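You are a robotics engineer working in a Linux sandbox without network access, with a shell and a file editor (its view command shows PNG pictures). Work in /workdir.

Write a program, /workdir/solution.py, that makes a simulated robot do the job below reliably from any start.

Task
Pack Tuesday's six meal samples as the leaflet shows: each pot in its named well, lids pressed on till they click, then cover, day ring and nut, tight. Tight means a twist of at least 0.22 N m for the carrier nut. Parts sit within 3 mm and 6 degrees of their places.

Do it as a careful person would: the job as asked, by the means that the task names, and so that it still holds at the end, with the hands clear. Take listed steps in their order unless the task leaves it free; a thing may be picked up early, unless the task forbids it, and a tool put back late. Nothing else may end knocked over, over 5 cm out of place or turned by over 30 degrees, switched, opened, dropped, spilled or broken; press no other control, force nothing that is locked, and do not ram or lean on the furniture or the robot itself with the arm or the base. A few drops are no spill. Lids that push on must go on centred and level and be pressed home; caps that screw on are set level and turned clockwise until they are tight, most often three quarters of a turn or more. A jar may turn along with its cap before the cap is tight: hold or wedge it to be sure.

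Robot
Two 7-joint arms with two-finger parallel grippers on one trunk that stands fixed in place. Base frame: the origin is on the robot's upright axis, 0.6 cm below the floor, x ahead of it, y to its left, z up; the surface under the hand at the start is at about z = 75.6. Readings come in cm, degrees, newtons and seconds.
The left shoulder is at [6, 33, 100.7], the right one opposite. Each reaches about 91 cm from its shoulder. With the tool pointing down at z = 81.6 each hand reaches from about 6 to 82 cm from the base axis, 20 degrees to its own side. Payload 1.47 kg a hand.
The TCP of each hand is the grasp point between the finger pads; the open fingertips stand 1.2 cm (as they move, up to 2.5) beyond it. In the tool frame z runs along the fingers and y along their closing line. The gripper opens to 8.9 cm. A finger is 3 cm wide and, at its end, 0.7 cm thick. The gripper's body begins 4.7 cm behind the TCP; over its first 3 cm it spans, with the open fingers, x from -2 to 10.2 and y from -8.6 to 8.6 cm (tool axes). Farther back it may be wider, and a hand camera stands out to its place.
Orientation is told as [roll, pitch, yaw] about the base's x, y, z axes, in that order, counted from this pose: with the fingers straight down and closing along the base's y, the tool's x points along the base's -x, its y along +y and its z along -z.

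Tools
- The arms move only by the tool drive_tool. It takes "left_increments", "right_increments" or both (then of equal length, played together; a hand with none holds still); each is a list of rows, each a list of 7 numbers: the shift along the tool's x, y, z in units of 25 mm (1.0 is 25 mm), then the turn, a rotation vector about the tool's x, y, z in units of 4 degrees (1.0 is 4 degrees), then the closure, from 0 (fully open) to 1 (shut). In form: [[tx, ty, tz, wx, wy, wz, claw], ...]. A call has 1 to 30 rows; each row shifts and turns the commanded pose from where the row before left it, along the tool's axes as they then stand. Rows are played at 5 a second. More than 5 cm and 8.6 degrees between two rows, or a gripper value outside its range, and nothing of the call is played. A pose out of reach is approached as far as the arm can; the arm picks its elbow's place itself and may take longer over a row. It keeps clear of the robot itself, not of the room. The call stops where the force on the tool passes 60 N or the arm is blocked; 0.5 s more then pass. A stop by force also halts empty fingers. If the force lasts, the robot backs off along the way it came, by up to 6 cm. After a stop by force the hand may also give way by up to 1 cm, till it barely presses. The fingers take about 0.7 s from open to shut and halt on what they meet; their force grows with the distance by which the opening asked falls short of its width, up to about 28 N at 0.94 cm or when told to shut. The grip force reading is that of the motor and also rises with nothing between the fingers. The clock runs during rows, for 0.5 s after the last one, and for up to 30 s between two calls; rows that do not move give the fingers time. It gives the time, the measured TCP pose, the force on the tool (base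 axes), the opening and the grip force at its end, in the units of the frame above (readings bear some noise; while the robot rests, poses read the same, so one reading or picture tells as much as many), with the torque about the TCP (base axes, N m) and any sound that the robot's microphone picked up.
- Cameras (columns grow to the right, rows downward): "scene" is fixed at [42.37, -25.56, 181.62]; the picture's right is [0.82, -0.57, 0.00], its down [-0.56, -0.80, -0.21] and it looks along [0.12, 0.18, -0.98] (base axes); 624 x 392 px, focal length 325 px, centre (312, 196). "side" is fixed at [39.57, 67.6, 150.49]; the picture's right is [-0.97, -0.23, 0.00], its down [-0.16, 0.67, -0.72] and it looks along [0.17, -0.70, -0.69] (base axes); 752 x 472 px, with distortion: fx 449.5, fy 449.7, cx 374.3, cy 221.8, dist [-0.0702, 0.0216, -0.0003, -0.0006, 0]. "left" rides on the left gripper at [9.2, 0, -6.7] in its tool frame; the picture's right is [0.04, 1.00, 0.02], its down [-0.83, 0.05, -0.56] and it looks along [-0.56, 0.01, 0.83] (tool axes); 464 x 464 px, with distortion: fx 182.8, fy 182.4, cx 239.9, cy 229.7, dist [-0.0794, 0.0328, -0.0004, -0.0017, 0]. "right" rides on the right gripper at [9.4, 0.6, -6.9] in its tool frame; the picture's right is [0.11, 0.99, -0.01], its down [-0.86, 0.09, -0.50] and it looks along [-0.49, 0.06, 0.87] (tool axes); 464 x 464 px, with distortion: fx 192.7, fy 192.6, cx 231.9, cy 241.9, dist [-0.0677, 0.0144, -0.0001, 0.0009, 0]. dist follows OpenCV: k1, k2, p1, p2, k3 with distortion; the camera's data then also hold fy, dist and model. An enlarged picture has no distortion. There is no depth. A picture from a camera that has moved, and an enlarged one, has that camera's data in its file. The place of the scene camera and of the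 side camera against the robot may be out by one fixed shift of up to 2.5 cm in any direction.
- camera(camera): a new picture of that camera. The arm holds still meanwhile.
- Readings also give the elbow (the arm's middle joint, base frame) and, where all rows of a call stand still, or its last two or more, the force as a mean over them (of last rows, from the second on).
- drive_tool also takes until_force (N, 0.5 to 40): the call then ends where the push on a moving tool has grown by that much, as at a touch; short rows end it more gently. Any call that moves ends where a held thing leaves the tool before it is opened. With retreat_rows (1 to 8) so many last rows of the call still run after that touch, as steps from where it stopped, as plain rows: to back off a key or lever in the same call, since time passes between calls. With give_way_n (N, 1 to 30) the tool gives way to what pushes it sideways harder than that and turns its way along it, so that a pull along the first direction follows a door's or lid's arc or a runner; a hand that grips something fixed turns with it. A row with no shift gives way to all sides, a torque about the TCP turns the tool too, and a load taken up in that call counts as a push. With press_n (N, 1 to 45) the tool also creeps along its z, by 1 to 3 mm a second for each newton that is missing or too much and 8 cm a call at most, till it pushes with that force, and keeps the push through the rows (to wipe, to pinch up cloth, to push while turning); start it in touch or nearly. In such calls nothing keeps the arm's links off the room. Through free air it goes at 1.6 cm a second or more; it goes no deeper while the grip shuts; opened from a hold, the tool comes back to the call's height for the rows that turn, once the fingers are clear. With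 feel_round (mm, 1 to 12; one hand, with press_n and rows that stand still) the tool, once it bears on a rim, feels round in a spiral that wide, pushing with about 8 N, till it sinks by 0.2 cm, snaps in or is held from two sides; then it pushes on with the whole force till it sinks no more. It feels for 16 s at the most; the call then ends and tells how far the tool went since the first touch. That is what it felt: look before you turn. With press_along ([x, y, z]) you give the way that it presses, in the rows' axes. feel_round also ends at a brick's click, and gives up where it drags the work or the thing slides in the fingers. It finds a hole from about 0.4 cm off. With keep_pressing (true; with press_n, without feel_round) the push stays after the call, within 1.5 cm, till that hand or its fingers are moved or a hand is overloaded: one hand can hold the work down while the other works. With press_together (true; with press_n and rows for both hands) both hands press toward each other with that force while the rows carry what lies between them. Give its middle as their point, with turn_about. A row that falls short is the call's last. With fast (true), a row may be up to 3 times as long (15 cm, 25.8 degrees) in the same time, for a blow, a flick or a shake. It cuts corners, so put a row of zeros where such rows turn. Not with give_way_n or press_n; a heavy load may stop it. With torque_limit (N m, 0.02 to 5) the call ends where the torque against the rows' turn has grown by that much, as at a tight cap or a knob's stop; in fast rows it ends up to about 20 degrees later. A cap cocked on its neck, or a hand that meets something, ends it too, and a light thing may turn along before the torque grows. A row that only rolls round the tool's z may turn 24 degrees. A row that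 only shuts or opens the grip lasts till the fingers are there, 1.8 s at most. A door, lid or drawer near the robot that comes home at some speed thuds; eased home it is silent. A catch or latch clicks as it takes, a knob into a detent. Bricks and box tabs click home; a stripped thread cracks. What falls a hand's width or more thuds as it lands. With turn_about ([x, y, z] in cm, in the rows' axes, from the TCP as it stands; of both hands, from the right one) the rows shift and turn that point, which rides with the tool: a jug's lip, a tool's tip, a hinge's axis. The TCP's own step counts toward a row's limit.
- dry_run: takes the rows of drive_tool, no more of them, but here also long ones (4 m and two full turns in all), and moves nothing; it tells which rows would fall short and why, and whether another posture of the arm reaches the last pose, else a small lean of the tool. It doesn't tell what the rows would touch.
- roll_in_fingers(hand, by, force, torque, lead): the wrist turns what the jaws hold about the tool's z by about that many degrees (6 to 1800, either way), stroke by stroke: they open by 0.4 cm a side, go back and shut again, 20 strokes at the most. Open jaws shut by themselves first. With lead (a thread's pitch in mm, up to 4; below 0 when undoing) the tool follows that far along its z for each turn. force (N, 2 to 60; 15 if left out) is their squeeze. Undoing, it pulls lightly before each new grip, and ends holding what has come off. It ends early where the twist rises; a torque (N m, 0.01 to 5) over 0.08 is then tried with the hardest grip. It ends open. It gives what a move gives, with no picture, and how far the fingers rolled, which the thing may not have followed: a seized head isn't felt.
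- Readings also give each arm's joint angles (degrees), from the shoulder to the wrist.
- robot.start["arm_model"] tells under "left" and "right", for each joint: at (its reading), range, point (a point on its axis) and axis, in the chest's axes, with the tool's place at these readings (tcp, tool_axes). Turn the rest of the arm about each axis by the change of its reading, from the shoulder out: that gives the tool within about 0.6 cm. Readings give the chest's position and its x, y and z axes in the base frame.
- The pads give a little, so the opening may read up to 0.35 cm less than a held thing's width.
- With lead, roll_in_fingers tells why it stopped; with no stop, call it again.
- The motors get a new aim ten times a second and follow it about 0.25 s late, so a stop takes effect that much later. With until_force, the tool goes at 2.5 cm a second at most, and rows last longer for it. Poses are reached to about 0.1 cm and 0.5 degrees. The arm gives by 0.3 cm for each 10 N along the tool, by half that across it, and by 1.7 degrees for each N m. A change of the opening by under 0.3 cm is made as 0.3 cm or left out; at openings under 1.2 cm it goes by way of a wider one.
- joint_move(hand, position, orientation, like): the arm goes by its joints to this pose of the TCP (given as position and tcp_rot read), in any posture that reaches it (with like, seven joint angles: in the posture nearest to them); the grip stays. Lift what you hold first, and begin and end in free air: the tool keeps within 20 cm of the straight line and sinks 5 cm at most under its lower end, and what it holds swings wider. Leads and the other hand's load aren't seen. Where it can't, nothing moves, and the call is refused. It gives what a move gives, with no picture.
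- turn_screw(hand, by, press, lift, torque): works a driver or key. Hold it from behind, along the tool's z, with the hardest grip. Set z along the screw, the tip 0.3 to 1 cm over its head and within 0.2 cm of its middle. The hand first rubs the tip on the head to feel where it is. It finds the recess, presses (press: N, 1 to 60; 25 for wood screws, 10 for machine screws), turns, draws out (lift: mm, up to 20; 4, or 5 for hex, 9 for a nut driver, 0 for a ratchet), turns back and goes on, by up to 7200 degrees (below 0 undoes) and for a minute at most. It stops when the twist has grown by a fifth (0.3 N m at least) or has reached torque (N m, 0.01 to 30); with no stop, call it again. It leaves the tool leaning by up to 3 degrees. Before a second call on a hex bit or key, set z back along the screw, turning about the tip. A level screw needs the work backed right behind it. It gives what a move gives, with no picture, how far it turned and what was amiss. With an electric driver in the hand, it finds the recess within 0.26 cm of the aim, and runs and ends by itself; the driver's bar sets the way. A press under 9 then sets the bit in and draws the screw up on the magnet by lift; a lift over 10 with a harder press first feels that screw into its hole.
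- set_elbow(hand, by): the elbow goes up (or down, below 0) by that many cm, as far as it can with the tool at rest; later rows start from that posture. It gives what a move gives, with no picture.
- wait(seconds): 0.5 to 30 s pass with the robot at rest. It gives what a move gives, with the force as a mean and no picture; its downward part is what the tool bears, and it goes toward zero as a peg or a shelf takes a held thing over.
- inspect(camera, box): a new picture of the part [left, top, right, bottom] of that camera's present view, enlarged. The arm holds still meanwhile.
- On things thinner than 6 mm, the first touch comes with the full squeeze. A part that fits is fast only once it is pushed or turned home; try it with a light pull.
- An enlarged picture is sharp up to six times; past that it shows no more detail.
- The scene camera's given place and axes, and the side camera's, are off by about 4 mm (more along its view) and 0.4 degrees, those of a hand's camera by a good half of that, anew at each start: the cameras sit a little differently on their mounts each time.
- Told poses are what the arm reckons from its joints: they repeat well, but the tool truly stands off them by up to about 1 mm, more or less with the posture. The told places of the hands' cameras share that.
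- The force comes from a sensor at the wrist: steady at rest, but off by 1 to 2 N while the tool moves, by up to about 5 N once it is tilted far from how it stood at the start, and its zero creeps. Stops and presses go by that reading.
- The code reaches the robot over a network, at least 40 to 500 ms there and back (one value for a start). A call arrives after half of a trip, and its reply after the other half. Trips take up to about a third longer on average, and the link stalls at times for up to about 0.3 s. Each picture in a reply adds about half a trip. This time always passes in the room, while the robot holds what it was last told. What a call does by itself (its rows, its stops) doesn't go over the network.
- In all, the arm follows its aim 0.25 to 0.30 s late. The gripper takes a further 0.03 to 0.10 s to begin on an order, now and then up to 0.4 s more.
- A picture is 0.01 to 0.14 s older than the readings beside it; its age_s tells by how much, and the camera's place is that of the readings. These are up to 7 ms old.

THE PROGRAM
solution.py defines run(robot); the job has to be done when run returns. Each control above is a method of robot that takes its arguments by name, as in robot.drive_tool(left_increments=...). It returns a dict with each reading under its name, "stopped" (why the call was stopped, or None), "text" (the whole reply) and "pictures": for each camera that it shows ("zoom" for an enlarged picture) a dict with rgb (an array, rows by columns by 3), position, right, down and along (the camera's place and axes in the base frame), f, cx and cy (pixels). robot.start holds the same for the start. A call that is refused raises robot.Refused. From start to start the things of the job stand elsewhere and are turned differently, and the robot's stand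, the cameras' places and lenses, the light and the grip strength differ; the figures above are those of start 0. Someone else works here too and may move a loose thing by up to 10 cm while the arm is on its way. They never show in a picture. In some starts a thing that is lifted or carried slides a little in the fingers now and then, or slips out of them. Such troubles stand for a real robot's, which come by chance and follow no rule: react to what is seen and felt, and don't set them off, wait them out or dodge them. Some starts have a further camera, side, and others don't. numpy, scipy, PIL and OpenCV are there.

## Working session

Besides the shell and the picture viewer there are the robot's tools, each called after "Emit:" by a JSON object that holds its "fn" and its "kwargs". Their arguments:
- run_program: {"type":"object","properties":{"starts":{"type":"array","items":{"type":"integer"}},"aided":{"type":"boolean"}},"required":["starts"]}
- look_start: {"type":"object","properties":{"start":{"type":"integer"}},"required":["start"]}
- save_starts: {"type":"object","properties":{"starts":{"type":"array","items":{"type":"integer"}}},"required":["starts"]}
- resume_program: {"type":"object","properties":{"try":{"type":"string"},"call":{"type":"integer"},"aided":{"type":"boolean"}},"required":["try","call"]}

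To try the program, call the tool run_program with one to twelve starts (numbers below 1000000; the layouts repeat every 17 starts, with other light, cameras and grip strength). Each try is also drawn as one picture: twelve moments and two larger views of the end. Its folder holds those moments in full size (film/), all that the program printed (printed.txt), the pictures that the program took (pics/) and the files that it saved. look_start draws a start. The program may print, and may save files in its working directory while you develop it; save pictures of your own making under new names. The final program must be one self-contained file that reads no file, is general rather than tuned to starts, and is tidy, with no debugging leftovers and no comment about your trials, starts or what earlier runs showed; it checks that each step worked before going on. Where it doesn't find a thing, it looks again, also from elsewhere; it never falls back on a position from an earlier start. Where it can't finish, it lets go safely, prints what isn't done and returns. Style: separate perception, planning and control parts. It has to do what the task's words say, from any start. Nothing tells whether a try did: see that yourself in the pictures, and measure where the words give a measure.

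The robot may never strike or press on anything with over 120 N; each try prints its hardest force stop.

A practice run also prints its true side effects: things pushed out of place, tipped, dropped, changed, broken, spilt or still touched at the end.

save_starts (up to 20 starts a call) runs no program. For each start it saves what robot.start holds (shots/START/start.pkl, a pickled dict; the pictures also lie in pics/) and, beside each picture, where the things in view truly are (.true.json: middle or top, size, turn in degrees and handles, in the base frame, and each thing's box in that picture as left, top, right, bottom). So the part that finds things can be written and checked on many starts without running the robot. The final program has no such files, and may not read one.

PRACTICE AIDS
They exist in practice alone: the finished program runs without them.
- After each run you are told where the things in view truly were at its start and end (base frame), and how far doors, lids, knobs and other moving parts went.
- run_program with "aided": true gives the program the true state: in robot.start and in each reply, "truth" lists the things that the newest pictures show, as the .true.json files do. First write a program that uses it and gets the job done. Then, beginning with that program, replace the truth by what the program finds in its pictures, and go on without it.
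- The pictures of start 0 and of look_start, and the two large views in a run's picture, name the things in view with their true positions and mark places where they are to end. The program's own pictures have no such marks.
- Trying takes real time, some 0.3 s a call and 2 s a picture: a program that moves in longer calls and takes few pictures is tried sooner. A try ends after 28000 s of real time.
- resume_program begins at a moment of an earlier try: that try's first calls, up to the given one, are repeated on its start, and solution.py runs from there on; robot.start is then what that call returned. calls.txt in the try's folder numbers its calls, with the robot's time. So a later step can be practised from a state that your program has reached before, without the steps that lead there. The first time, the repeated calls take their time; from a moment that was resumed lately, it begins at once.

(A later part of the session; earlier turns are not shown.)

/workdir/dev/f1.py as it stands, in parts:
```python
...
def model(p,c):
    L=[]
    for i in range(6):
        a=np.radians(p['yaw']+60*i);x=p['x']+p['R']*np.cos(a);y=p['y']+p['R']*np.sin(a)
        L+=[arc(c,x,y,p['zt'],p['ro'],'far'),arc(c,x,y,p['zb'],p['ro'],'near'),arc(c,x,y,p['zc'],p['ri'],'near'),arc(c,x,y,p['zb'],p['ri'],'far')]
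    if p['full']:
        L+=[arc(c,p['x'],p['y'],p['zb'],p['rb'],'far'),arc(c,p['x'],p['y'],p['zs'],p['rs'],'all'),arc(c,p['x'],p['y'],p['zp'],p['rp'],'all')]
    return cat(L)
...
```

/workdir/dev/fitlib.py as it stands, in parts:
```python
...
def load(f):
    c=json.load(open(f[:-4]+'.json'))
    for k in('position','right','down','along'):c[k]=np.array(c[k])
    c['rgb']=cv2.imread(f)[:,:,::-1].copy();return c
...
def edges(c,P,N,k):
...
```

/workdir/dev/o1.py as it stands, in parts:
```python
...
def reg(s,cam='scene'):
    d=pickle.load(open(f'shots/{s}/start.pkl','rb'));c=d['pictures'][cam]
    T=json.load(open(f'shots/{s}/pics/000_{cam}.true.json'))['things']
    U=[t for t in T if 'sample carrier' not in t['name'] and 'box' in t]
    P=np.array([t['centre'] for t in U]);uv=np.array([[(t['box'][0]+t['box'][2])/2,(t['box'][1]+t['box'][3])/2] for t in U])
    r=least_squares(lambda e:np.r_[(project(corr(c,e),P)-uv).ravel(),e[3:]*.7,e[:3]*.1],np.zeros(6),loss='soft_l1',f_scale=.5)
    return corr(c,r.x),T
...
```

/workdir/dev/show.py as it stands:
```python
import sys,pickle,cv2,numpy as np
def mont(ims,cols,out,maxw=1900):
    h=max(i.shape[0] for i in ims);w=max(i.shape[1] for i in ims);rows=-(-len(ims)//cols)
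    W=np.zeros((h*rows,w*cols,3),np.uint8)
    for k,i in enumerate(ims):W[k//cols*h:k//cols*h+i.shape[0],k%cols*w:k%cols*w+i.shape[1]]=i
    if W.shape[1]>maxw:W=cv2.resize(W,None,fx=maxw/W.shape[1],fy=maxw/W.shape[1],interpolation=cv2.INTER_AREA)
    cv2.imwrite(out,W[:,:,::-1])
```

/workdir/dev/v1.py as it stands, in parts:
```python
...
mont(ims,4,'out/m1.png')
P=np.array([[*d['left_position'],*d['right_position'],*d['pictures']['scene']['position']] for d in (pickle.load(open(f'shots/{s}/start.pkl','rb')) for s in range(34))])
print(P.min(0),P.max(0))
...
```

```bash
mkdir -p /workdir/src; cd /workdir; cat > src/1_model.py <<'E'
"""Packs Tuesday's meal samples: six pots, six lids, the cover, the day ring and the nut.

Lengths are in cm, angles in degrees and forces in N, in the robot's base frame.
The file has five parts: models of the things, perception, planning, control and the job.
"""
import itertools
from dataclasses import dataclass, field, replace

import cv2
import numpy as np
from scipy import ndimage
from scipy.optimize import linear_sum_assignment
from scipy.spatial.transform import Rotation

# ======================================================================================
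# Models of the things
# ======================================================================================

UP = np.array([0.0, 0.0, 1.0])
POTS = ("peas", "stew", "soup", "berries", "carrots", "mash")  # in the leaflet's order
NEAR, FAR, ALL = 1, -1, 0  # the half of a rim that a camera sees as an edge


def unit(vectors):
    return vectors / np.maximum(np.linalg.norm(vectors, axis=-1, keepdims=True), 1e-9)


def rotation(vector):
    return Rotation.from_rotvec(vector, degrees=True).as_matrix()


def heading(angle):
    """Level unit vectors at these angles from the base's x."""
    angle = np.radians(angle)
    return np.stack([np.cos(angle), np.sin(angle), np.zeros_like(angle)], -1)


def bearing(vector):
    return np.degrees(np.arctan2(vector[..., 1], vector[..., 0]))


def level_distance(a, b):
    return np.linalg.norm(np.asarray(a)[..., :2] - np.asarray(b)[..., :2], axis=-1)


def angle_between(a, b):
    return np.degrees(np.arccos(np.clip(a @ b, -1, 1)))


@dataclass(frozen=True)
class Shape:
    """A round part at its nominal size; heights count from its underside."""
    stack: tuple  # the cylinders that it fills: (radius, bottom, top); the last is gripped
    face: tuple   # the coloured disc that is seen from above: (radius, height)
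    rims: tuple   # its sharp circles: (radius, height, visible half)
    tips: float   # how high the fingertips stand in a grasp


SHAPES = {
    "pot": Shape(((2.64, 0.0, 5.9),), (2.5, 5.7),
                 ((2.49, 5.9, NEAR), (2.49, 5.55, FAR), (2.65, 2.2, NEAR), (2.65, 3.9, NEAR),
                  (2.64, 0.0, NEAR)), 3.0),
    "lid": Shape(((3.0, 0.0, 1.62),), (2.95, 1.55),
                 ((2.87, 1.62, ALL), (3.0, 1.49, NEAR), (3.0, 0.0, NEAR)), 0.35),
    "cover": Shape(((7.6, 0.0, 0.3), (1.69, 0.3, 1.9)), (7.58, 0.3),
                   ((7.58, 0.3, ALL), (1.69, 1.9, ALL), (0.5, 1.9, ALL)), 0.6),
    "ring": Shape(((2.64, 0.0, 1.3),), (2.58, 1.25),
                  ((2.52, 1.3, ALL), (2.64, 1.18, NEAR), (2.64, 0.0, NEAR), (0.55, 1.3, ALL)), 0.3),
    "nut": Shape(((1.66, 0.0, 1.9),), (1.6, 1.85),
                 ((1.54, 1.9, ALL), (1.64, 0.0, NEAR), (0.48, 1.9, ALL)), 0.4),
}


def rim_samples(base, axes, rims, count=48):
    """Points on coaxial circles, as rows of: point, outward normal, tangent, visible half."""
    ring = heading(np.arange(count) * 360 / count)
    outward, tangent = ring @ axes.T, np.cross(UP, ring) @ axes.T
    return np.vstack([
        np.column_stack([base + height * axes[:, 2] + radius * outward, outward, tangent,
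                         np.full(count, half)]) for radius, height, half in rims])


@dataclass
class Cylinder:
    base: np.ndarray
    axis: np.ndarray
    radius: float
    height: float

    def distance(self, points):
        """Distance of the points from the surface, below zero inside."""
        offset = points - self.base
        along = offset @ self.axis
        out = np.sqrt(np.maximum((offset * offset).sum(-1) - along ** 2, 0)) - self.radius
        over = np.abs(along - self.height / 2) - self.height / 2
        return (np.hypot(np.maximum(out, 0), np.maximum(over, 0))
                + np.minimum(np.maximum(out, over), 0))

    def hides(self, points, eye):
        """Whether it stands between each point and the eye."""
        start, ray = points - self.base, eye - points
        height, rise = start @ self.axis, ray @ self.axis + 1e-9
        ends = np.sort(np.stack([-height / rise, (self.height - height) / rise]), 0).clip(0, 1)
        start = start - height[..., None] * self.axis
        ray = ray - rise[..., None] * self.axis
        nearest = np.clip(-(start * ray).sum(-1) / ((ray * ray).sum(-1) + 1e-9), *ends)
        miss = np.linalg.norm(start + nearest[..., None] * ray, axis=-1)
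        return (ends[1] > ends[0]) & (miss < self.radius + 0.05)


@dataclass
class Box:
    """An upright block, turned about the vertical."""
    centre: np.ndarray
    yaw: float
    half: np.ndarray

    def distance(self, points):
        out = np.abs((points - self.centre) @ rotation(self.yaw * UP)) - self.half
        return np.linalg.norm(np.maximum(out, 0), axis=-1) + np.minimum(out.max(-1), 0)


@dataclass(eq=False)
class Part:
    name: str
    kind: str
    scale: float
    base: np.ndarray  # the middle of its underside
    axes: np.ndarray = field(default_factory=lambda: np.eye(3))

    @property
    def shape(self):
        return SHAPES[self.kind]

    @property
    def axis(self):
        return self.axes[:, 2]

    @property
    def lean(self):
        return angle_between(self.axis, UP)

    @property
    def radius(self):
        return self.shape.stack[0][0] * self.scale

    @property
    def height(self):
        return self.shape.stack[-1][2] * self.scale

    @property
    def grip_width(self):
        return 2 * self.shape.stack[-1][0] * self.scale

    @property
    def middle(self):
        return self.base + self.axis * self.height / 2

    @property
    def top(self):
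        return self.base + self.axis * self.height

    def rims(self):
        return rim_samples(self.base, self.axes, [
            (r * self.scale, h * self.scale, half) for r, h, half in self.shape.rims])

    def solids(self):
        return [Cylinder(self.base + self.axis * low * self.scale, self.axis, r * self.scale,
                         (high - low) * self.scale) for r, low, high in self.shape.stack]

    def moved(self, shift, turn=np.eye(3), pivot=np.zeros(3)):
        return replace(self, base=turn @ (self.base - pivot) + pivot + shift, axes=turn @ self.axes)

    def upright_at(self, base):
        return replace(self, base=np.array(base, float), axes=np.eye(3))


@dataclass
class Carrier:
    """The plate with its six wells and its post; heights count from the top of the plate."""
    centre: np.ndarray
    yaw: float  # towards the first well
    scale: float
    names: tuple = ()  # of the wells, counter-clockwise

    PLATE_RADIUS, PLATE_HEIGHT = 11.0, 1.22
    WELL_CIRCLE, WELL_INSIDE, WELL_OUTSIDE, WELL_HEIGHT = 7.28, 2.717, 3.212, 1.42
    POST_RADIUS, SHOULDER, ROD_RADIUS, ROD_TOP = 0.92, 6.47, 0.4, 11.32

    @property
    def table(self):
        return self.centre[2] - self.PLATE_HEIGHT * self.scale

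    def wells(self):
        return self.centre + self.WELL_CIRCLE * self.scale * heading(self.yaw + 60 * np.arange(6))

    def well(self, name):
        return self.wells()[self.names.index(name)]

    def on_post(self, height):
        return self.centre + UP * height * self.scale

    def rims(self):
        inside, outside, top = self.scale * np.array(
            [self.WELL_INSIDE, self.WELL_OUTSIDE, self.WELL_HEIGHT])
        rims = [(outside, top, FAR), (outside, 0, NEAR), (inside, 0.88 * top, NEAR), (inside, 0, FAR)]
        return np.vstack([rim_samples(well, np.eye(3), rims, 36) for well in self.wells()])

    def post(self):
        k = self.scale
        return [Cylinder(self.centre, UP, self.POST_RADIUS * k, self.SHOULDER * k),
                Cylinder(self.centre, UP, self.ROD_RADIUS * k, self.ROD_TOP * k)]

    def solids(self):
        k = self.scale
        plate = Cylinder(self.on_post(-self.PLATE_HEIGHT), UP, self.PLATE_RADIUS * k,
                         self.PLATE_HEIGHT * k)
        return [plate] + self.post() + [
            Cylinder(well, UP, self.WELL_OUTSIDE * k, self.WELL_HEIGHT * k) for well in self.wells()]


E
cat > src/2_vision.py <<'E'
# ======================================================================================
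# Perception
# ======================================================================================

class View:
    """A picture and its camera; error is the camera's shift and turn on its mount."""

    def __init__(self, picture, error=np.zeros(6), hand=()):
        self.picture = picture
        self.hand = list(hand)  # the solids of the hand that carries the camera
        axes = np.column_stack([picture[key] for key in ("right", "down", "along")])
        self.eye = np.asarray(picture["position"]) + axes @ error[:3]
        self.axes = axes @ rotation(error[3:])
        self.size = np.array(picture["rgb"].shape[1::-1])

    def corrected(self, error):
        return View(self.picture, error, self.hand)

    def project(self, points):
        data = self.picture
        local = (points - self.eye) @ self.axes
        depth = np.maximum(local[..., 2], 0.01)
        x, y = np.clip(local[..., 0] / depth, -2, 2), np.clip(local[..., 1] / depth, -2, 2)
        if data.get("dist") is not None:
            k1, k2, p1, p2, k3 = data["dist"]
            r2 = np.minimum(x * x + y * y, 3.0)
            gain = 1 + r2 * (k1 + r2 * (k2 + r2 * k3))
            x, y = (x * gain + 2 * p1 * x * y + p2 * (r2 + 2 * x * x),
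                    y * gain + p1 * (r2 + 2 * y * y) + 2 * p2 * x * y)
        return np.stack([data["f"] * x + data["cx"], data.get("fy", data["f"]) * y + data["cy"]], -1)

    def shows(self, points, blockers=()):
        pixels = self.project(points)
        seen = ((pixels > 3) & (pixels < self.size - 3)).all(-1)
        for solid in [*self.hand, *blockers]:
            seen &= ~solid.hides(points, self.eye)
        return seen

    def sample(self, pixels, blur=0.5):
        """The colours at a two-dimensional array of pixel places."""
        image = cv2.GaussianBlur(np.asarray(self.picture["rgb"], np.float32), (0, 0), blur)
        pixels = (pixels - 0.5).astype(np.float32)
        return cv2.remap(image, pixels[..., 0], pixels[..., 1], cv2.INTER_LINEAR,
                         borderMode=cv2.BORDER_REPLICATE)

    def pixels_per_cm(self, point):
        return self.picture["f"] / max((point - self.eye) @ self.axes[:, 2], 5.0)

    def edges_across(self, pixels, normals, span):
        """The strongest edges within span of each pixel: their offsets and their weights."""
        steps = np.arange(-np.ceil(span) - 2, np.ceil(span) + 2.1, 0.5)
        profile = self.sample(pixels[:, None] + normals[:, None] * steps[:, None], 0.7)
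        slope = np.linalg.norm(ndimage.gaussian_filter1d(profile, 1.3, axis=1, order=1), axis=2)
        before, here, after = slope[:, 3:-5], slope[:, 4:-4], slope[:, 5:-3]
        strength = here / (1.0 + profile[:, 4:-4].mean(2) / 60) * ((here > before) & (here >= after))
        offset = steps[4:-4] + 0.25 * (before - after) / np.minimum(before - 2 * here + after, -1e-6)
        best = np.argsort(-strength, axis=1)[:, :4]
        strength = np.take_along_axis(strength, best, 1)
        return np.take_along_axis(offset, best, 1), strength ** 3 / (1 + strength ** 3)


@dataclass
class Fit:
    values: np.ndarray
    support: float  # the share of the visible rim points that lie on an edge
    count: int      # how many rim points were visible


def visible_rims(view, samples, blockers):
    facing = (unit(view.eye - samples[:, :3]) * samples[:, 3:6]).sum(1)
    half = samples[:, 9]
    return ((half == ALL) | (facing * half > 0.03)) & view.shows(samples[:, :3], blockers)


def fit_rims(views, model, spread, search, blockers=(), mount_spread=None):
    """Draws a model's rims onto the edges in the views, from up to `search` cm away.

    model(values) gives the rim samples; the values start at zero and have this prior spread.
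    With mount_spread, the camera's error on its mount is fitted as six further values.
    """
    size = len(spread)
    spread = np.r_[spread, [] if mount_spread is None else mount_spread]
    values = np.zeros(len(spread))
    nudges = np.vstack([0 * spread, np.diag(spread * 1e-3)])
    support, count = 0.0, 0
    for reach in [*np.geomspace(search, 0.12, 5), 0.08]:
        trials = [model(trial[:size]) for trial in values + nudges]
        rows = []
        for view in views:
            cameras = [view if mount_spread is None else view.corrected(trial[size:])
                       for trial in values + nudges]
            seen = visible_rims(cameras[0], trials[0], blockers)
            if not seen.any():
                continue
            samples = trials[0][seen]
            pixels = np.stack([c.project(t[seen, :3]) for c, t in zip(cameras, trials)])
            along = cameras[0].project(samples[:, :3] + 0.01 * samples[:, 6:9]) - pixels[0]
            normals = unit(along[:, ::-1] * [1, -1])
            span = max(reach * view.pixels_per_cm(samples[:, :3].mean(0)), 2.0)
            slopes = ((pixels[1:] - pixels[0]) * normals).sum(2).T * 1e3
            offsets, weights = view.edges_across(pixels[0], normals, span)
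            rows.append((slopes / span, offsets / span, weights))
        if not rows:
            return Fit(values, 0.0, 0)
        slopes, offsets, weights = (np.vstack(column) for column in zip(*rows))
        step = np.zeros(len(spread))
        for width in (0.6, 0.5, 0.4, 0.33, 0.33):
            match = weights * np.exp(-0.5 * ((offsets - (slopes @ step)[:, None]) / width) ** 2)
            total = match.sum(1)
            target = (match * offsets).sum(1) / (total + 1e-9)
            weighted = slopes.T * (total / (total + 0.3) / width ** 2)
            step = np.linalg.solve(weighted @ slopes + np.eye(len(spread)),
                                   weighted @ target - values / spread)
        values = values + step * spread
        on_edge = np.abs(offsets - (slopes @ step)[:, None]) < 0.7
        support, count = float((weights * on_edge).max(1).mean()), len(weights)
    return Fit(values, support, count)


E
cat > dev/lib.py <<'E'
import glob,pickle,json,os,sys,time
for _f in sorted(glob.glob('/workdir/src/[0-9]_*.py')): exec(compile(open(_f).read(),_f,'exec'),globals())
from show import mont
np.set_printoptions(suppress=True,precision=2,linewidth=200)
def overlay(v,samples,blockers=(),im=None,z=1,col=(0,255,255)):
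    if im is None: im=cv2.resize(v.picture['rgb'],None,fx=z,fy=z,interpolation=cv2.INTER_CUBIC)
    for u in v.project(samples[visible_rims(v,samples,blockers),:3]): cv2.circle(im,(int(u[0]*z),int(u[1]*z)),1,col,-1)
    return im
E
cat > dev/f2.py <<'E'
from lib import *
d=pickle.load(open('runs/008_start6/data.pkl','rb'));D=d['D']
E={};Z={}
for sg,I in((1,(4,5,6,7)),(-1,(19,20,21,22))):
    V=[View(D[i]['pic']) for i in I]
    mk=lambda v:Carrier(np.array([55.7,1.1,76.17])+v[:3],-93+v[3],1.018+v[4])
    t=time.time();f=fit_rims(V,lambda v:mk(v).rims(),[.5,.5,.5,3,.002],.6,mount_spread=[.25]*6);print(f,time.time()-t);E[sg]=f.values[5:];Z[sg]=mk(f.values).centre[2]
k=1.018;ims=[]
for name,I,xy in(('pot',(8,9,10),(52.5,36.6)),('pot',(23,24,25),(52.3,-14.2)),('lid',(11,12,13),(43.4,20.3)),('lid',(26,27,28),(40.4,-32.9)),('cover',(14,15,16),(66,25.6)),('ring',(29,30,31),(59.1,-25)),('nut',(32,33,34),(66.5,-21.4))):
    sg=D[I[0]]['sg'];V=[View(D[i]['pic'],E[sg]) for i in I]
    P=Part(name,name,k,np.array([*xy,Z[sg]-.68*k]));f=fit_rims(V,lambda v:P.moved(v).rims(),[.3,.3,.3],.3);P=P.moved(f.values);print(name,f)
    R=np.array(P.shape.rims);m=lambda v:rim_samples(P.base+[v[0],v[1],0],np.eye(3),(R+np.c_[v[2:].reshape(-1,2),0*R[:,0]])*[k,k,1],120)
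    f=fit_rims(V,m,[.1]*(2+2*len(R)),.15 if name!='pot' else .3);print('  ',(R[:,:2]+f.values[2:].reshape(-1,2)).round(3).tolist(),round(f.support,2))
    ims.append(overlay(V[0],m(f.values)))
mont(ims,4,'out/m1.png')
E
python dev/f2.py
```

```text
Fit(values=array([-0.02,  0.01, -0.05, -0.17, -0.  ,  0.21, -0.32,  0.47,  0.08, -0.07, -0.22]), support=0.8677445650100708, count=1344) 0.12187767028808594
Fit(values=array([-0.01,  0.05,  0.1 , -0.2 ,  0.  , -0.26,  0.05,  0.21,  0.07, -0.02, -0.23]), support=0.8665491342544556, count=1267) 0.12211322784423828
pot Fit(values=array([ 0.05,  0.02, -0.04]), support=0.7450863122940063, count=258)
   [[2.418, 5.804], [2.537, 5.341], [2.64, 2.217], [2.664, 3.933], [2.594, 0.088]] 0.94
pot Fit(values=array([-0.01,  0.08,  0.1 ]), support=0.7905258536338806, count=263)
   [[2.518, 5.906], [2.456, 5.733], [2.631, 2.188], [2.644, 3.883], [2.584, 0.07]] 0.96
lid Fit(values=array([ 0.02, -0.04, -0.11]), support=0.8727693557739258, count=224)
   [[2.877, 1.621], [3.005, 1.484], [2.998, -0.012]] 0.87
lid Fit(values=array([ 0.  , -0.01, -0.01]), support=0.8845791816711426, count=226)
   [[2.883, 1.636], [3.01, 1.51], [3.004, 0.017]] 0.85
cover Fit(values=array([-0.02, -0.03, -0.1 ]), support=0.8937029242515564, count=432)
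   [[7.592, 0.346], [1.675, 1.825], [0.489, 1.834]] 0.94
ring Fit(values=array([ 0.07,  0.03, -0.05]), support=0.9082018136978149, count=370)
   [[2.537, 1.277], [2.645, 1.172], [2.639, 0.028], [0.594, 1.287]] 0.93
nut Fit(values=array([ 0.04,  0.01, -0.06]), support=0.870797336101532, count=331)
   [[1.525, 1.905], [1.564, 0.051], [0.46, 1.886]] 0.9
```

View /workdir/out/m1.png

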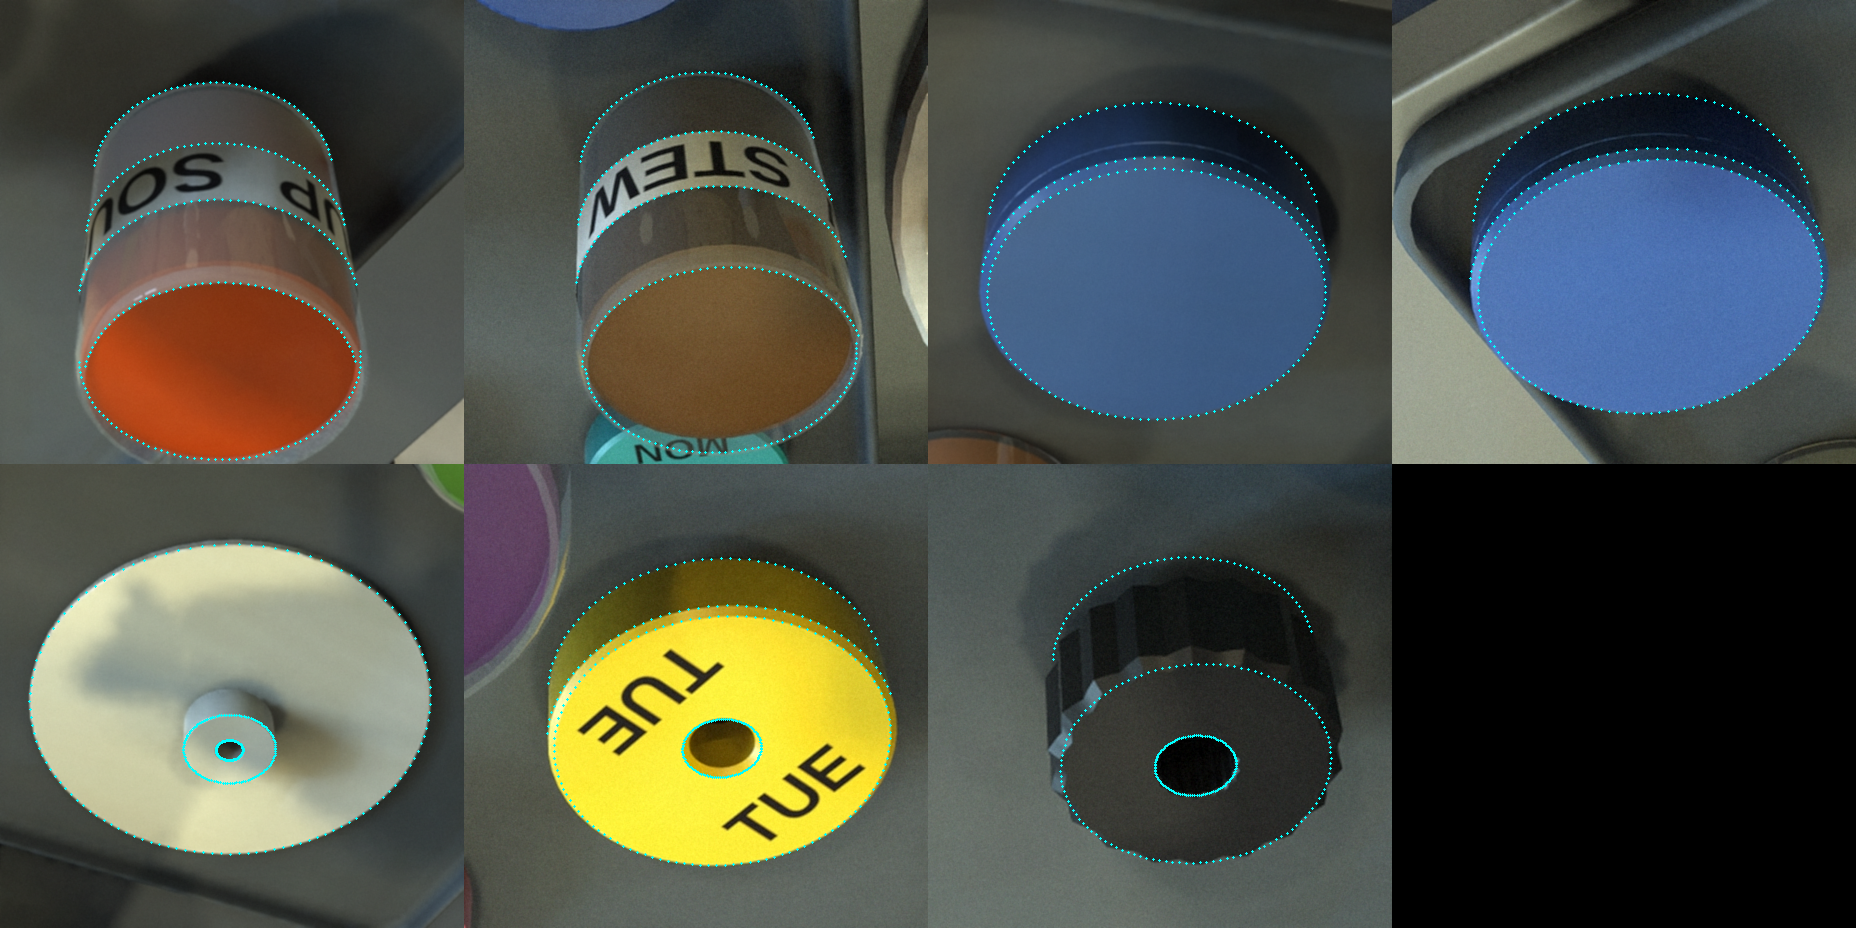

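```bash
cd /workdir; python - <<'E'
import re
s=open('src/1_model.py').read()
a=s.index('SHAPES = {');b=s.index('def rim_samples')
s=s[:a]+'''SHAPES = {
    "pot": Shape(((2.64, 0.0, 5.9),), (2.5, 5.65),
                 ((2.5, 5.9, ALL), (2.5, 5.4, FAR), (2.64, 2.2, NEAR), (2.645, 3.9, NEAR),
                  (2.59, 0.08, NEAR)), 3.0),
    "lid": Shape(((3.0, 0.0, 1.63),), (2.95, 1.55),
                 ((2.88, 1.63, ALL), (3.0, 1.5, NEAR), (3.0, 0.0, NEAR)), 0.35),
    "cover": Shape(((7.6, 0.0, 0.4), (1.68, 0.4, 1.9)), (7.59, 0.4),
                   ((7.59, 0.4, ALL), (1.68, 1.9, ALL), (0.49, 1.9, ALL)), 0.7),
    "ring": Shape(((2.64, 0.0, 1.3),), (2.58, 1.25),
                  ((2.53, 1.3, ALL), (2.64, 1.18, NEAR), (2.64, 0.03, NEAR), (0.59, 1.3, ALL)), 0.3),
    "nut": Shape(((1.66, 0.0, 1.9),), (1.6, 1.85),
                 ((1.53, 1.9, ALL), (1.62, 0.5, NEAR), (0.46, 1.9, ALL)), 0.4),
}


'''+s[b:]
open('src/1_model.py','w').write(s)
E
cat >> src/2_vision.py <<'E'
class TopView:
    """A view redrawn as a map of the level plane through `middle`; rows run along x."""
    STEP = 0.2

    def __init__(self, view, middle, reach):
        ticks = np.arange(-reach, reach, self.STEP)
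        self.points = middle + np.stack(np.meshgrid(ticks, ticks, [0.0], indexing="ij"), -1)[:, :, 0]
        blur = max(0.5, 0.4 * self.STEP * view.pixels_per_cm(middle))
        self.colours = view.sample(view.project(self.points), min(blur, 2.5))
        coarse = view.shows(self.points[2::4, 2::4]).astype(np.float32)
        self.seen = cv2.resize(coarse, (len(ticks), len(ticks)), interpolation=cv2.INTER_NEAREST)
        smooth = cv2.GaussianBlur(self.colours, (0, 0), 0.7)
        dx, dy = np.gradient(smooth, axis=(0, 1))
        floor = (1.0 + smooth.mean(2) / 35) ** 2
        weight = self.seen / ((dx * dx + dy * dy).sum(2) + floor)
        # The strength of the edges, times the cosine and the sine of twice their direction.
        self.edges = (dx * dx - dy * dy).sum(2) * weight, 2 * (dx * dy).sum(2) * weight

    def circles(self, radius):
        """How much of a circle round each point is an edge, and how much of it is in view."""
        ticks = np.arange(-int(radius / self.STEP) - 3, int(radius / self.STEP) + 4) * self.STEP
        x, y = np.meshgrid(ticks, ticks, indexing="ij")
        ring = np.exp(-0.5 * ((np.hypot(x, y) - radius) / (0.5 * self.STEP)) ** 2)
        ring, twice = ring / ring.sum(), 2 * np.arctan2(y, x)

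        def gather(image, kernel):
            return cv2.filter2D(image, -1, kernel, borderType=cv2.BORDER_CONSTANT)

        score = gather(self.edges[0], ring * np.cos(twice)) + gather(self.edges[1], ring * np.sin(twice))
        return score, gather(self.seen, ring)


def find_carrier(view, middle, reach, scales, tops=((2.97, 1.2),)):
    """The best place for the plate and a ring of six circles, each like one of `tops`."""
    plate_map = TopView(view, middle, reach)
    top_maps = [TopView(view, middle + UP * height * np.mean(scales), reach) for _, height in tops]
    best = (-1.0, None)
    for scale in scales:
        plate = ndimage.maximum_filter(plate_map.circles(Carrier.PLATE_RADIUS * scale)[0], 3)
        wells = np.max([top_map.circles(radius * scale)[0]
                        for top_map, (radius, _) in zip(top_maps, tops)], 0)
        for yaw in range(0, 60, 2):
            shifts = Carrier(np.zeros(3), yaw, scale).wells()[:, :2] / TopView.STEP
            total = plate + sum(np.roll(wells, -shift, (0, 1)) for shift in shifts.round().astype(int))
            place = np.unravel_index(total.argmax(), total.shape)
            if total[place] / 7 > best[0]:
                best = (total[place] / 7, Carrier(plate_map.points[place], float(yaw), scale))
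    return best


E
cat > dev/d1.py <<'E'
from lib import *
out=[];C={}
for s in sorted(map(int,os.listdir('shots'))):
    d=pickle.load(open(f'shots/{s}/start.pkl','rb'))
    T=sum((json.load(open(f))['things'] for f in glob.glob(f'shots/{s}/pics/*.true.json')),[]);ct=[t for t in T if t['name']=='sample carrier'][0]
    k=ct['size'][0]/22.4;zb=ct['foot_top_z'][0]+1.22*k
    for cam in('left','right'):
        v=View(d['pictures'][cam]);c0=np.array([*ct['centre'][:2],zb])
        if v.shows(c0+9*heading(np.arange(6)*60.)).mean()<.9: continue
        t=time.time();sc,c=find_carrier(v,np.array([55,5,76.8]),32,np.arange(.82,1.13,.04));t=time.time()-t
        P=v.eye+(c.centre-v.eye)*(zb-v.eye[2])/(c.centre[2]-v.eye[2]);err=np.linalg.norm(P-c0)
        out.append((s,cam,round(float(sc),2),round(float(err),1)));C[s,cam]=(Carrier(P,c.yaw,k),sc,err)
print(t,len(out),sorted(out,key=lambda o:o[2])[:14],[o for o in out if o[3]>1.3],np.median([o[2] for o in out]))
pickle.dump({k:(vars(c),sc,err) for k,(c,sc,err) in C.items()},open('out/carriers.pkl','wb'))
E
python dev/d1.py
```

```text
0.2929685115814209 116 [(17, 'right', 0.56, 0.5), (38, 'left', 0.59, 0.7), (9, 'right', 0.6, 1.2), (21, 'right', 0.6, 0.1), (751016, 'right', 0.61, 0.9), (9, 'left', 0.63, 0.4), (26, 'right', 0.63, 0.2), (28, 'right', 0.63, 0.3), (11, 'left', 0.64, 1.5), (15, 'right', 0.64, 0.9), (751016, 'left', 0.64, 0.3), (7, 'left', 0.65, 0.5), (24, 'left', 0.65, 0.8), (1003, 'right', 0.65, 0.4)] [(11, 'left', 0.64, 1.5), (15, 'left', 0.66, 1.8), (1001, 'right', 0.67, 1.5), (1004, 'left', 0.66, 1.4)] 0.765
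```

```bash
cd /workdir; cat > dev/d2.py <<'E'
from lib import *
C=pickle.load(open('out/carriers.pkl','rb'))
S={}
def grey(v,P):
    g=np.stack(np.meshgrid(np.arange(-12,12,.6),np.arange(-12,12,.6),[0]),-1)[:,:,0]+P
    c=v.sample(v.project(g),1.5)[v.shows(g)];c=c[c.max(1)<245];l=np.log(c+4);l-=l.mean(1,keepdims=True);m=np.median(l,0)
    return np.median(l[np.linalg.norm(l-m,axis=1)<.15],0),np.median(c)
for s in sorted(map(int,os.listdir('shots'))):
    d=pickle.load(open(f'shots/{s}/start.pkl','rb'))
    for cam in('left','right'):
        v=View(d['pictures'][cam]);T=json.load(open(f'shots/{s}/pics/000_{cam}.true.json'))['things']
        for t in T:
            if 'sample carrier' in t['name']:continue
            n=t['name'].replace('sample','').replace('pot','').replace('carrier','').strip()
            P=np.array([*t['centre'][:2],t['foot_top_z'][1]-(1.5 if n=='cover' else 0)]);r=t['size'][0]/2
            if angle_between(unit(v.eye-P),UP)>38 or not v.shows(P+r*heading(np.arange(6)*60.)).all():continue
            Q=P+r*np.array([.4,.55,.7])[:,None,None]*heading(np.arange(24)*15.)
            c=np.median(v.sample(v.project(Q)).reshape(-1,3),0);g,L=grey(v,P)
            S.setdefault(n,[]).append((c,g,L))
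        if (s,cam) in C:
            c=Carrier(**C[s,cam][0]);mk=lambda x:Carrier(c.centre+x[:3],c.yaw+x[3],c.scale)
            f=fit_rims([v],lambda x:mk(x).rims(),[1,1,1,3],1.2);c=mk(f.values)
            cols=np.median(v.sample(v.project(c.wells()[:,None]+c.scale*(UP*1.42+3.03*heading(np.arange(24)*15.)))),1);g,L=grey(v,c.centre+[0,16,0])
            i=np.argmax(cols[:,1]/(cols[:,0]+1))
            for j,n in enumerate(POTS):S.setdefault('w '+n,[]).append((cols[(i+j)%6],g,L))
ims=[]
for w in(0,1):
  im=np.full((640,900,3),255,np.uint8)
  for n,L in S.items():
    if n.startswith('w ')!=w:continue
    c=np.array([x[0] for x in L]);g=np.array([x[1] for x in L]);b=c/np.exp(g);lum=np.log(c.max(1)/[x[2] for x in L])
    a=np.c_[b[:,0]-(b[:,1]+b[:,2])/2,.866*(b[:,1]-b[:,2])]/b.max(1,keepdims=True);m=np.median(a,0)
    print(n,len(L),np.median(b,0).round(),m,np.percentile(np.linalg.norm(a-m,axis=1),[50,90,100]),'lum',np.percentile(lum,[0,5,50,95,100]))
    col=np.median(b,0);col=col*(.75 if n in('mash','cover','w mash') else 1)
    for p in a:cv2.circle(im,(int(380+p[0]*500),int(410-p[1]*500)),3,col.tolist(),-1)
    cv2.putText(im,n,(int(380+m[0]*500),int(410-m[1]*500)),0,.5,(0,0,0),1)
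  ims.append(im)
mont(ims,2,'out/m1.png',1500);pickle.dump(S,open('out/cols.pkl','wb'))
E
python dev/d2.py
```

```text
lid 340 [ 78. 119. 187.] [-0.4  -0.32] [0.07 0.13 0.22] lum [0.17 0.29 0.59 0.88 0.99]
peas 33 [108. 146.  69.] [0.01 0.47] [0.05 0.11 0.17] lum [0.1  0.12 0.38 0.55 0.57]
carrots 25 [213. 129.  59.] [0.56 0.22] [0.08 0.15 0.25] lum [0.52 0.55 0.8  0.96 1.01]
berries 31 [103.  69. 111.] [ 0.12 -0.31] [0.05 0.09 0.17] lum [-0.17 -0.14  0.11  0.33  0.36]
cover 10 [205. 213. 199.] [0.04 0.04] [0.04 0.08 0.14] lum [0.42 0.43 0.82 0.91 0.92]
soup 23 [176.  80.  58.] [0.62 0.07] [0.07 0.14 0.19] lum [0.19 0.24 0.58 0.75 0.79]
stew 34 [98. 71. 55.] [0.36 0.12] [0.06 0.14 0.15] lum [-0.31 -0.24  0.04  0.23  0.29]
mash 33 [229. 219. 176.] [0.13 0.16] [0.05 0.15 0.17] lum [0.56 0.67 0.77 0.98 1.01]
tuesday ring 26 [224. 194.  78.] [0.38 0.44] [0.09 0.17 0.22] lum [0.67 0.69 0.85 0.98 1.1 ]
nut 8 [58. 56. 52.] [0.08 0.06] [0.04 0.07 0.08] lum [-0.68 -0.66 -0.42 -0.12 -0.12]
w peas 116 [101. 120.  80.] [0.02 0.29] [0.05 0.1  0.2 ] lum [-0.95 -0.17  0.17  0.45  0.64]
w stew 116 [92. 77. 65.] [0.21 0.08] [0.05 0.18 0.32] lum [-1.48 -1.03 -0.04  0.21  0.39]
w soup 116 [147.  86.  76.] [0.44 0.06] [0.08 0.14 0.36] lum [-0.79  0.16  0.42  0.67  0.75]
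w berries 116 [103.  80. 104.] [ 0.1  -0.18] [0.07 0.12 0.45] lum [-0.25 -0.2   0.08  0.35  0.46]
w carrots 116 [186. 121.  83.] [0.45 0.18] [0.07 0.12 0.56] lum [-0.02  0.33  0.66  0.91  1.02]
w mash 116 [192. 187. 156.] [0.1  0.13] [0.04 0.09 0.37] lum [-0.98  0.34  0.68  0.95  1.07]
```

View /workdir/out/m1.png

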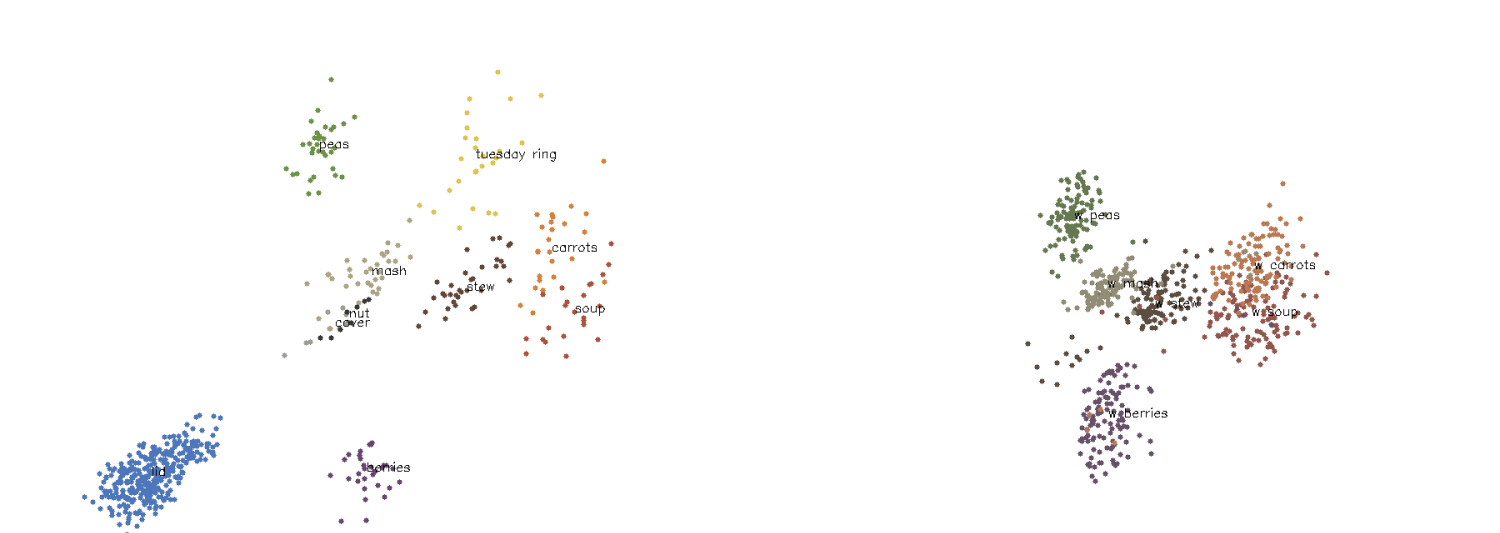

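```bash
cd /workdir; cat > dev/d3.py <<'E'
from lib import *
hue=lambda b:np.degrees(np.arctan2(.866*(b[1]-b[2]),b[0]-(b[1]+b[2])/2))
S=pickle.load(open('out/cols.pkl','rb'))
print(np.sort([hue(a[0]/np.exp(a[1]))-hue(b[0]/np.exp(b[1])) for a,b in zip(S['w carrots'],S['w soup'])]).round()[::3])
L=[]
for s in sorted(map(int,os.listdir('shots'))):
    d=pickle.load(open(f'shots/{s}/start.pkl','rb'));H={}
    for cam in('left','right'):
        v=View(d['pictures'][cam]);T=json.load(open(f'shots/{s}/pics/000_{cam}.true.json'))['things']
        for t in T:
            n=t['name'].split()[0]
            if n not in('soup','carrots'):continue
            P=np.array([*t['centre'][:2],t['foot_top_z'][1]-.3])
            if angle_between(unit(v.eye-P),UP)>55 or not v.shows(P+2*heading(np.arange(6)*60.)).all():continue
            c=np.median(v.sample(v.project(P+np.array([.4,1])[:,None,None]*heading(np.arange(24)*15.))).reshape(-1,3),0)
            if c[0]>1.5*c[2]:H.setdefault(n,[]).append(hue(c))
    if len(H)==2:L.append((round(np.mean(H['carrots'])-np.mean(H['soup'])),s))
print(sorted(L))
d=pickle.load(open('runs/008_start6/data.pkl','rb'));D=d['D'];ims=[];k=1.018
E={1:np.array([.21,-.32,.47,.08,-.07,-.22]),-1:np.array([-.26,.05,.21,.07,-.02,-.23])}
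for i,P in((8,(52.55,36.62,75.39)),(9,(52.55,36.62,75.39)),(23,(52.29,-14.12,75.67)),(24,(52.29,-14.12,75.67))):
    v=View(D[i]['pic'],E[D[i]['sg']]);Q=np.array(P)+k*(2.64*heading(np.arange(0,360,.5))+UP*np.arange(4.2,1.9,-.023)[:,None,None])
    ims.append(v.sample(v.project(Q)).astype(np.uint8))
ims=[np.vstack(ims)]
v=View(D[6]['pic'],E[1]);g=np.arange(-11,11,.05);a=-93.17
Q=np.array([55.68,1.11,76.12])+k*(g[None,:,None]*heading(a)-g[:,None,None]*heading(a+90));ims.append(v.sample(v.project(Q)).astype(np.uint8))
mont(ims,2,'out/m1.png')
E
python dev/d3.py
```

```text
[-117.  -77.    9.   10.   10.   11.   11.   11.   12.   12.   12.   13.   13.   13.   13.   14.   14.   14.   14.   14.   14.   14.   15.   15.   15.   15.   16.   16.   16.   16.   16.   17.   17.
   17.   17.   18.   18.   19.   21.]
[(4, 1), (4, 751018), (10, 1003), (12, 5), (12, 30), (12, 37), (12, 51010), (13, 6), (13, 12), (13, 27), (13, 34), (13, 39), (14, 0), (14, 8), (14, 23), (14, 25), (14, 32), (14, 33), (14, 35), (14, 751015), (15, 19), (15, 22), (15, 28), (15, 36), (15, 1004), (15, 1009), (15, 51011), (16, 14), (16, 26), (16, 1005), (16, 751016), (16, 751017), (17, 3), (17, 13), (17, 21), (17, 31), (17, 51012), (17, 51013), (17, 751019), (18, 10), (18, 17), (18, 18), (18, 38), (18, 1002), (18, 1007), (18, 51014), (19, 2), (19, 11), (19, 20), (19, 24), (20, 7), (21, 4), (21, 9), (21, 29), (21, 1001), (21, 1006), (23, 1008), (26, 15)]
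```

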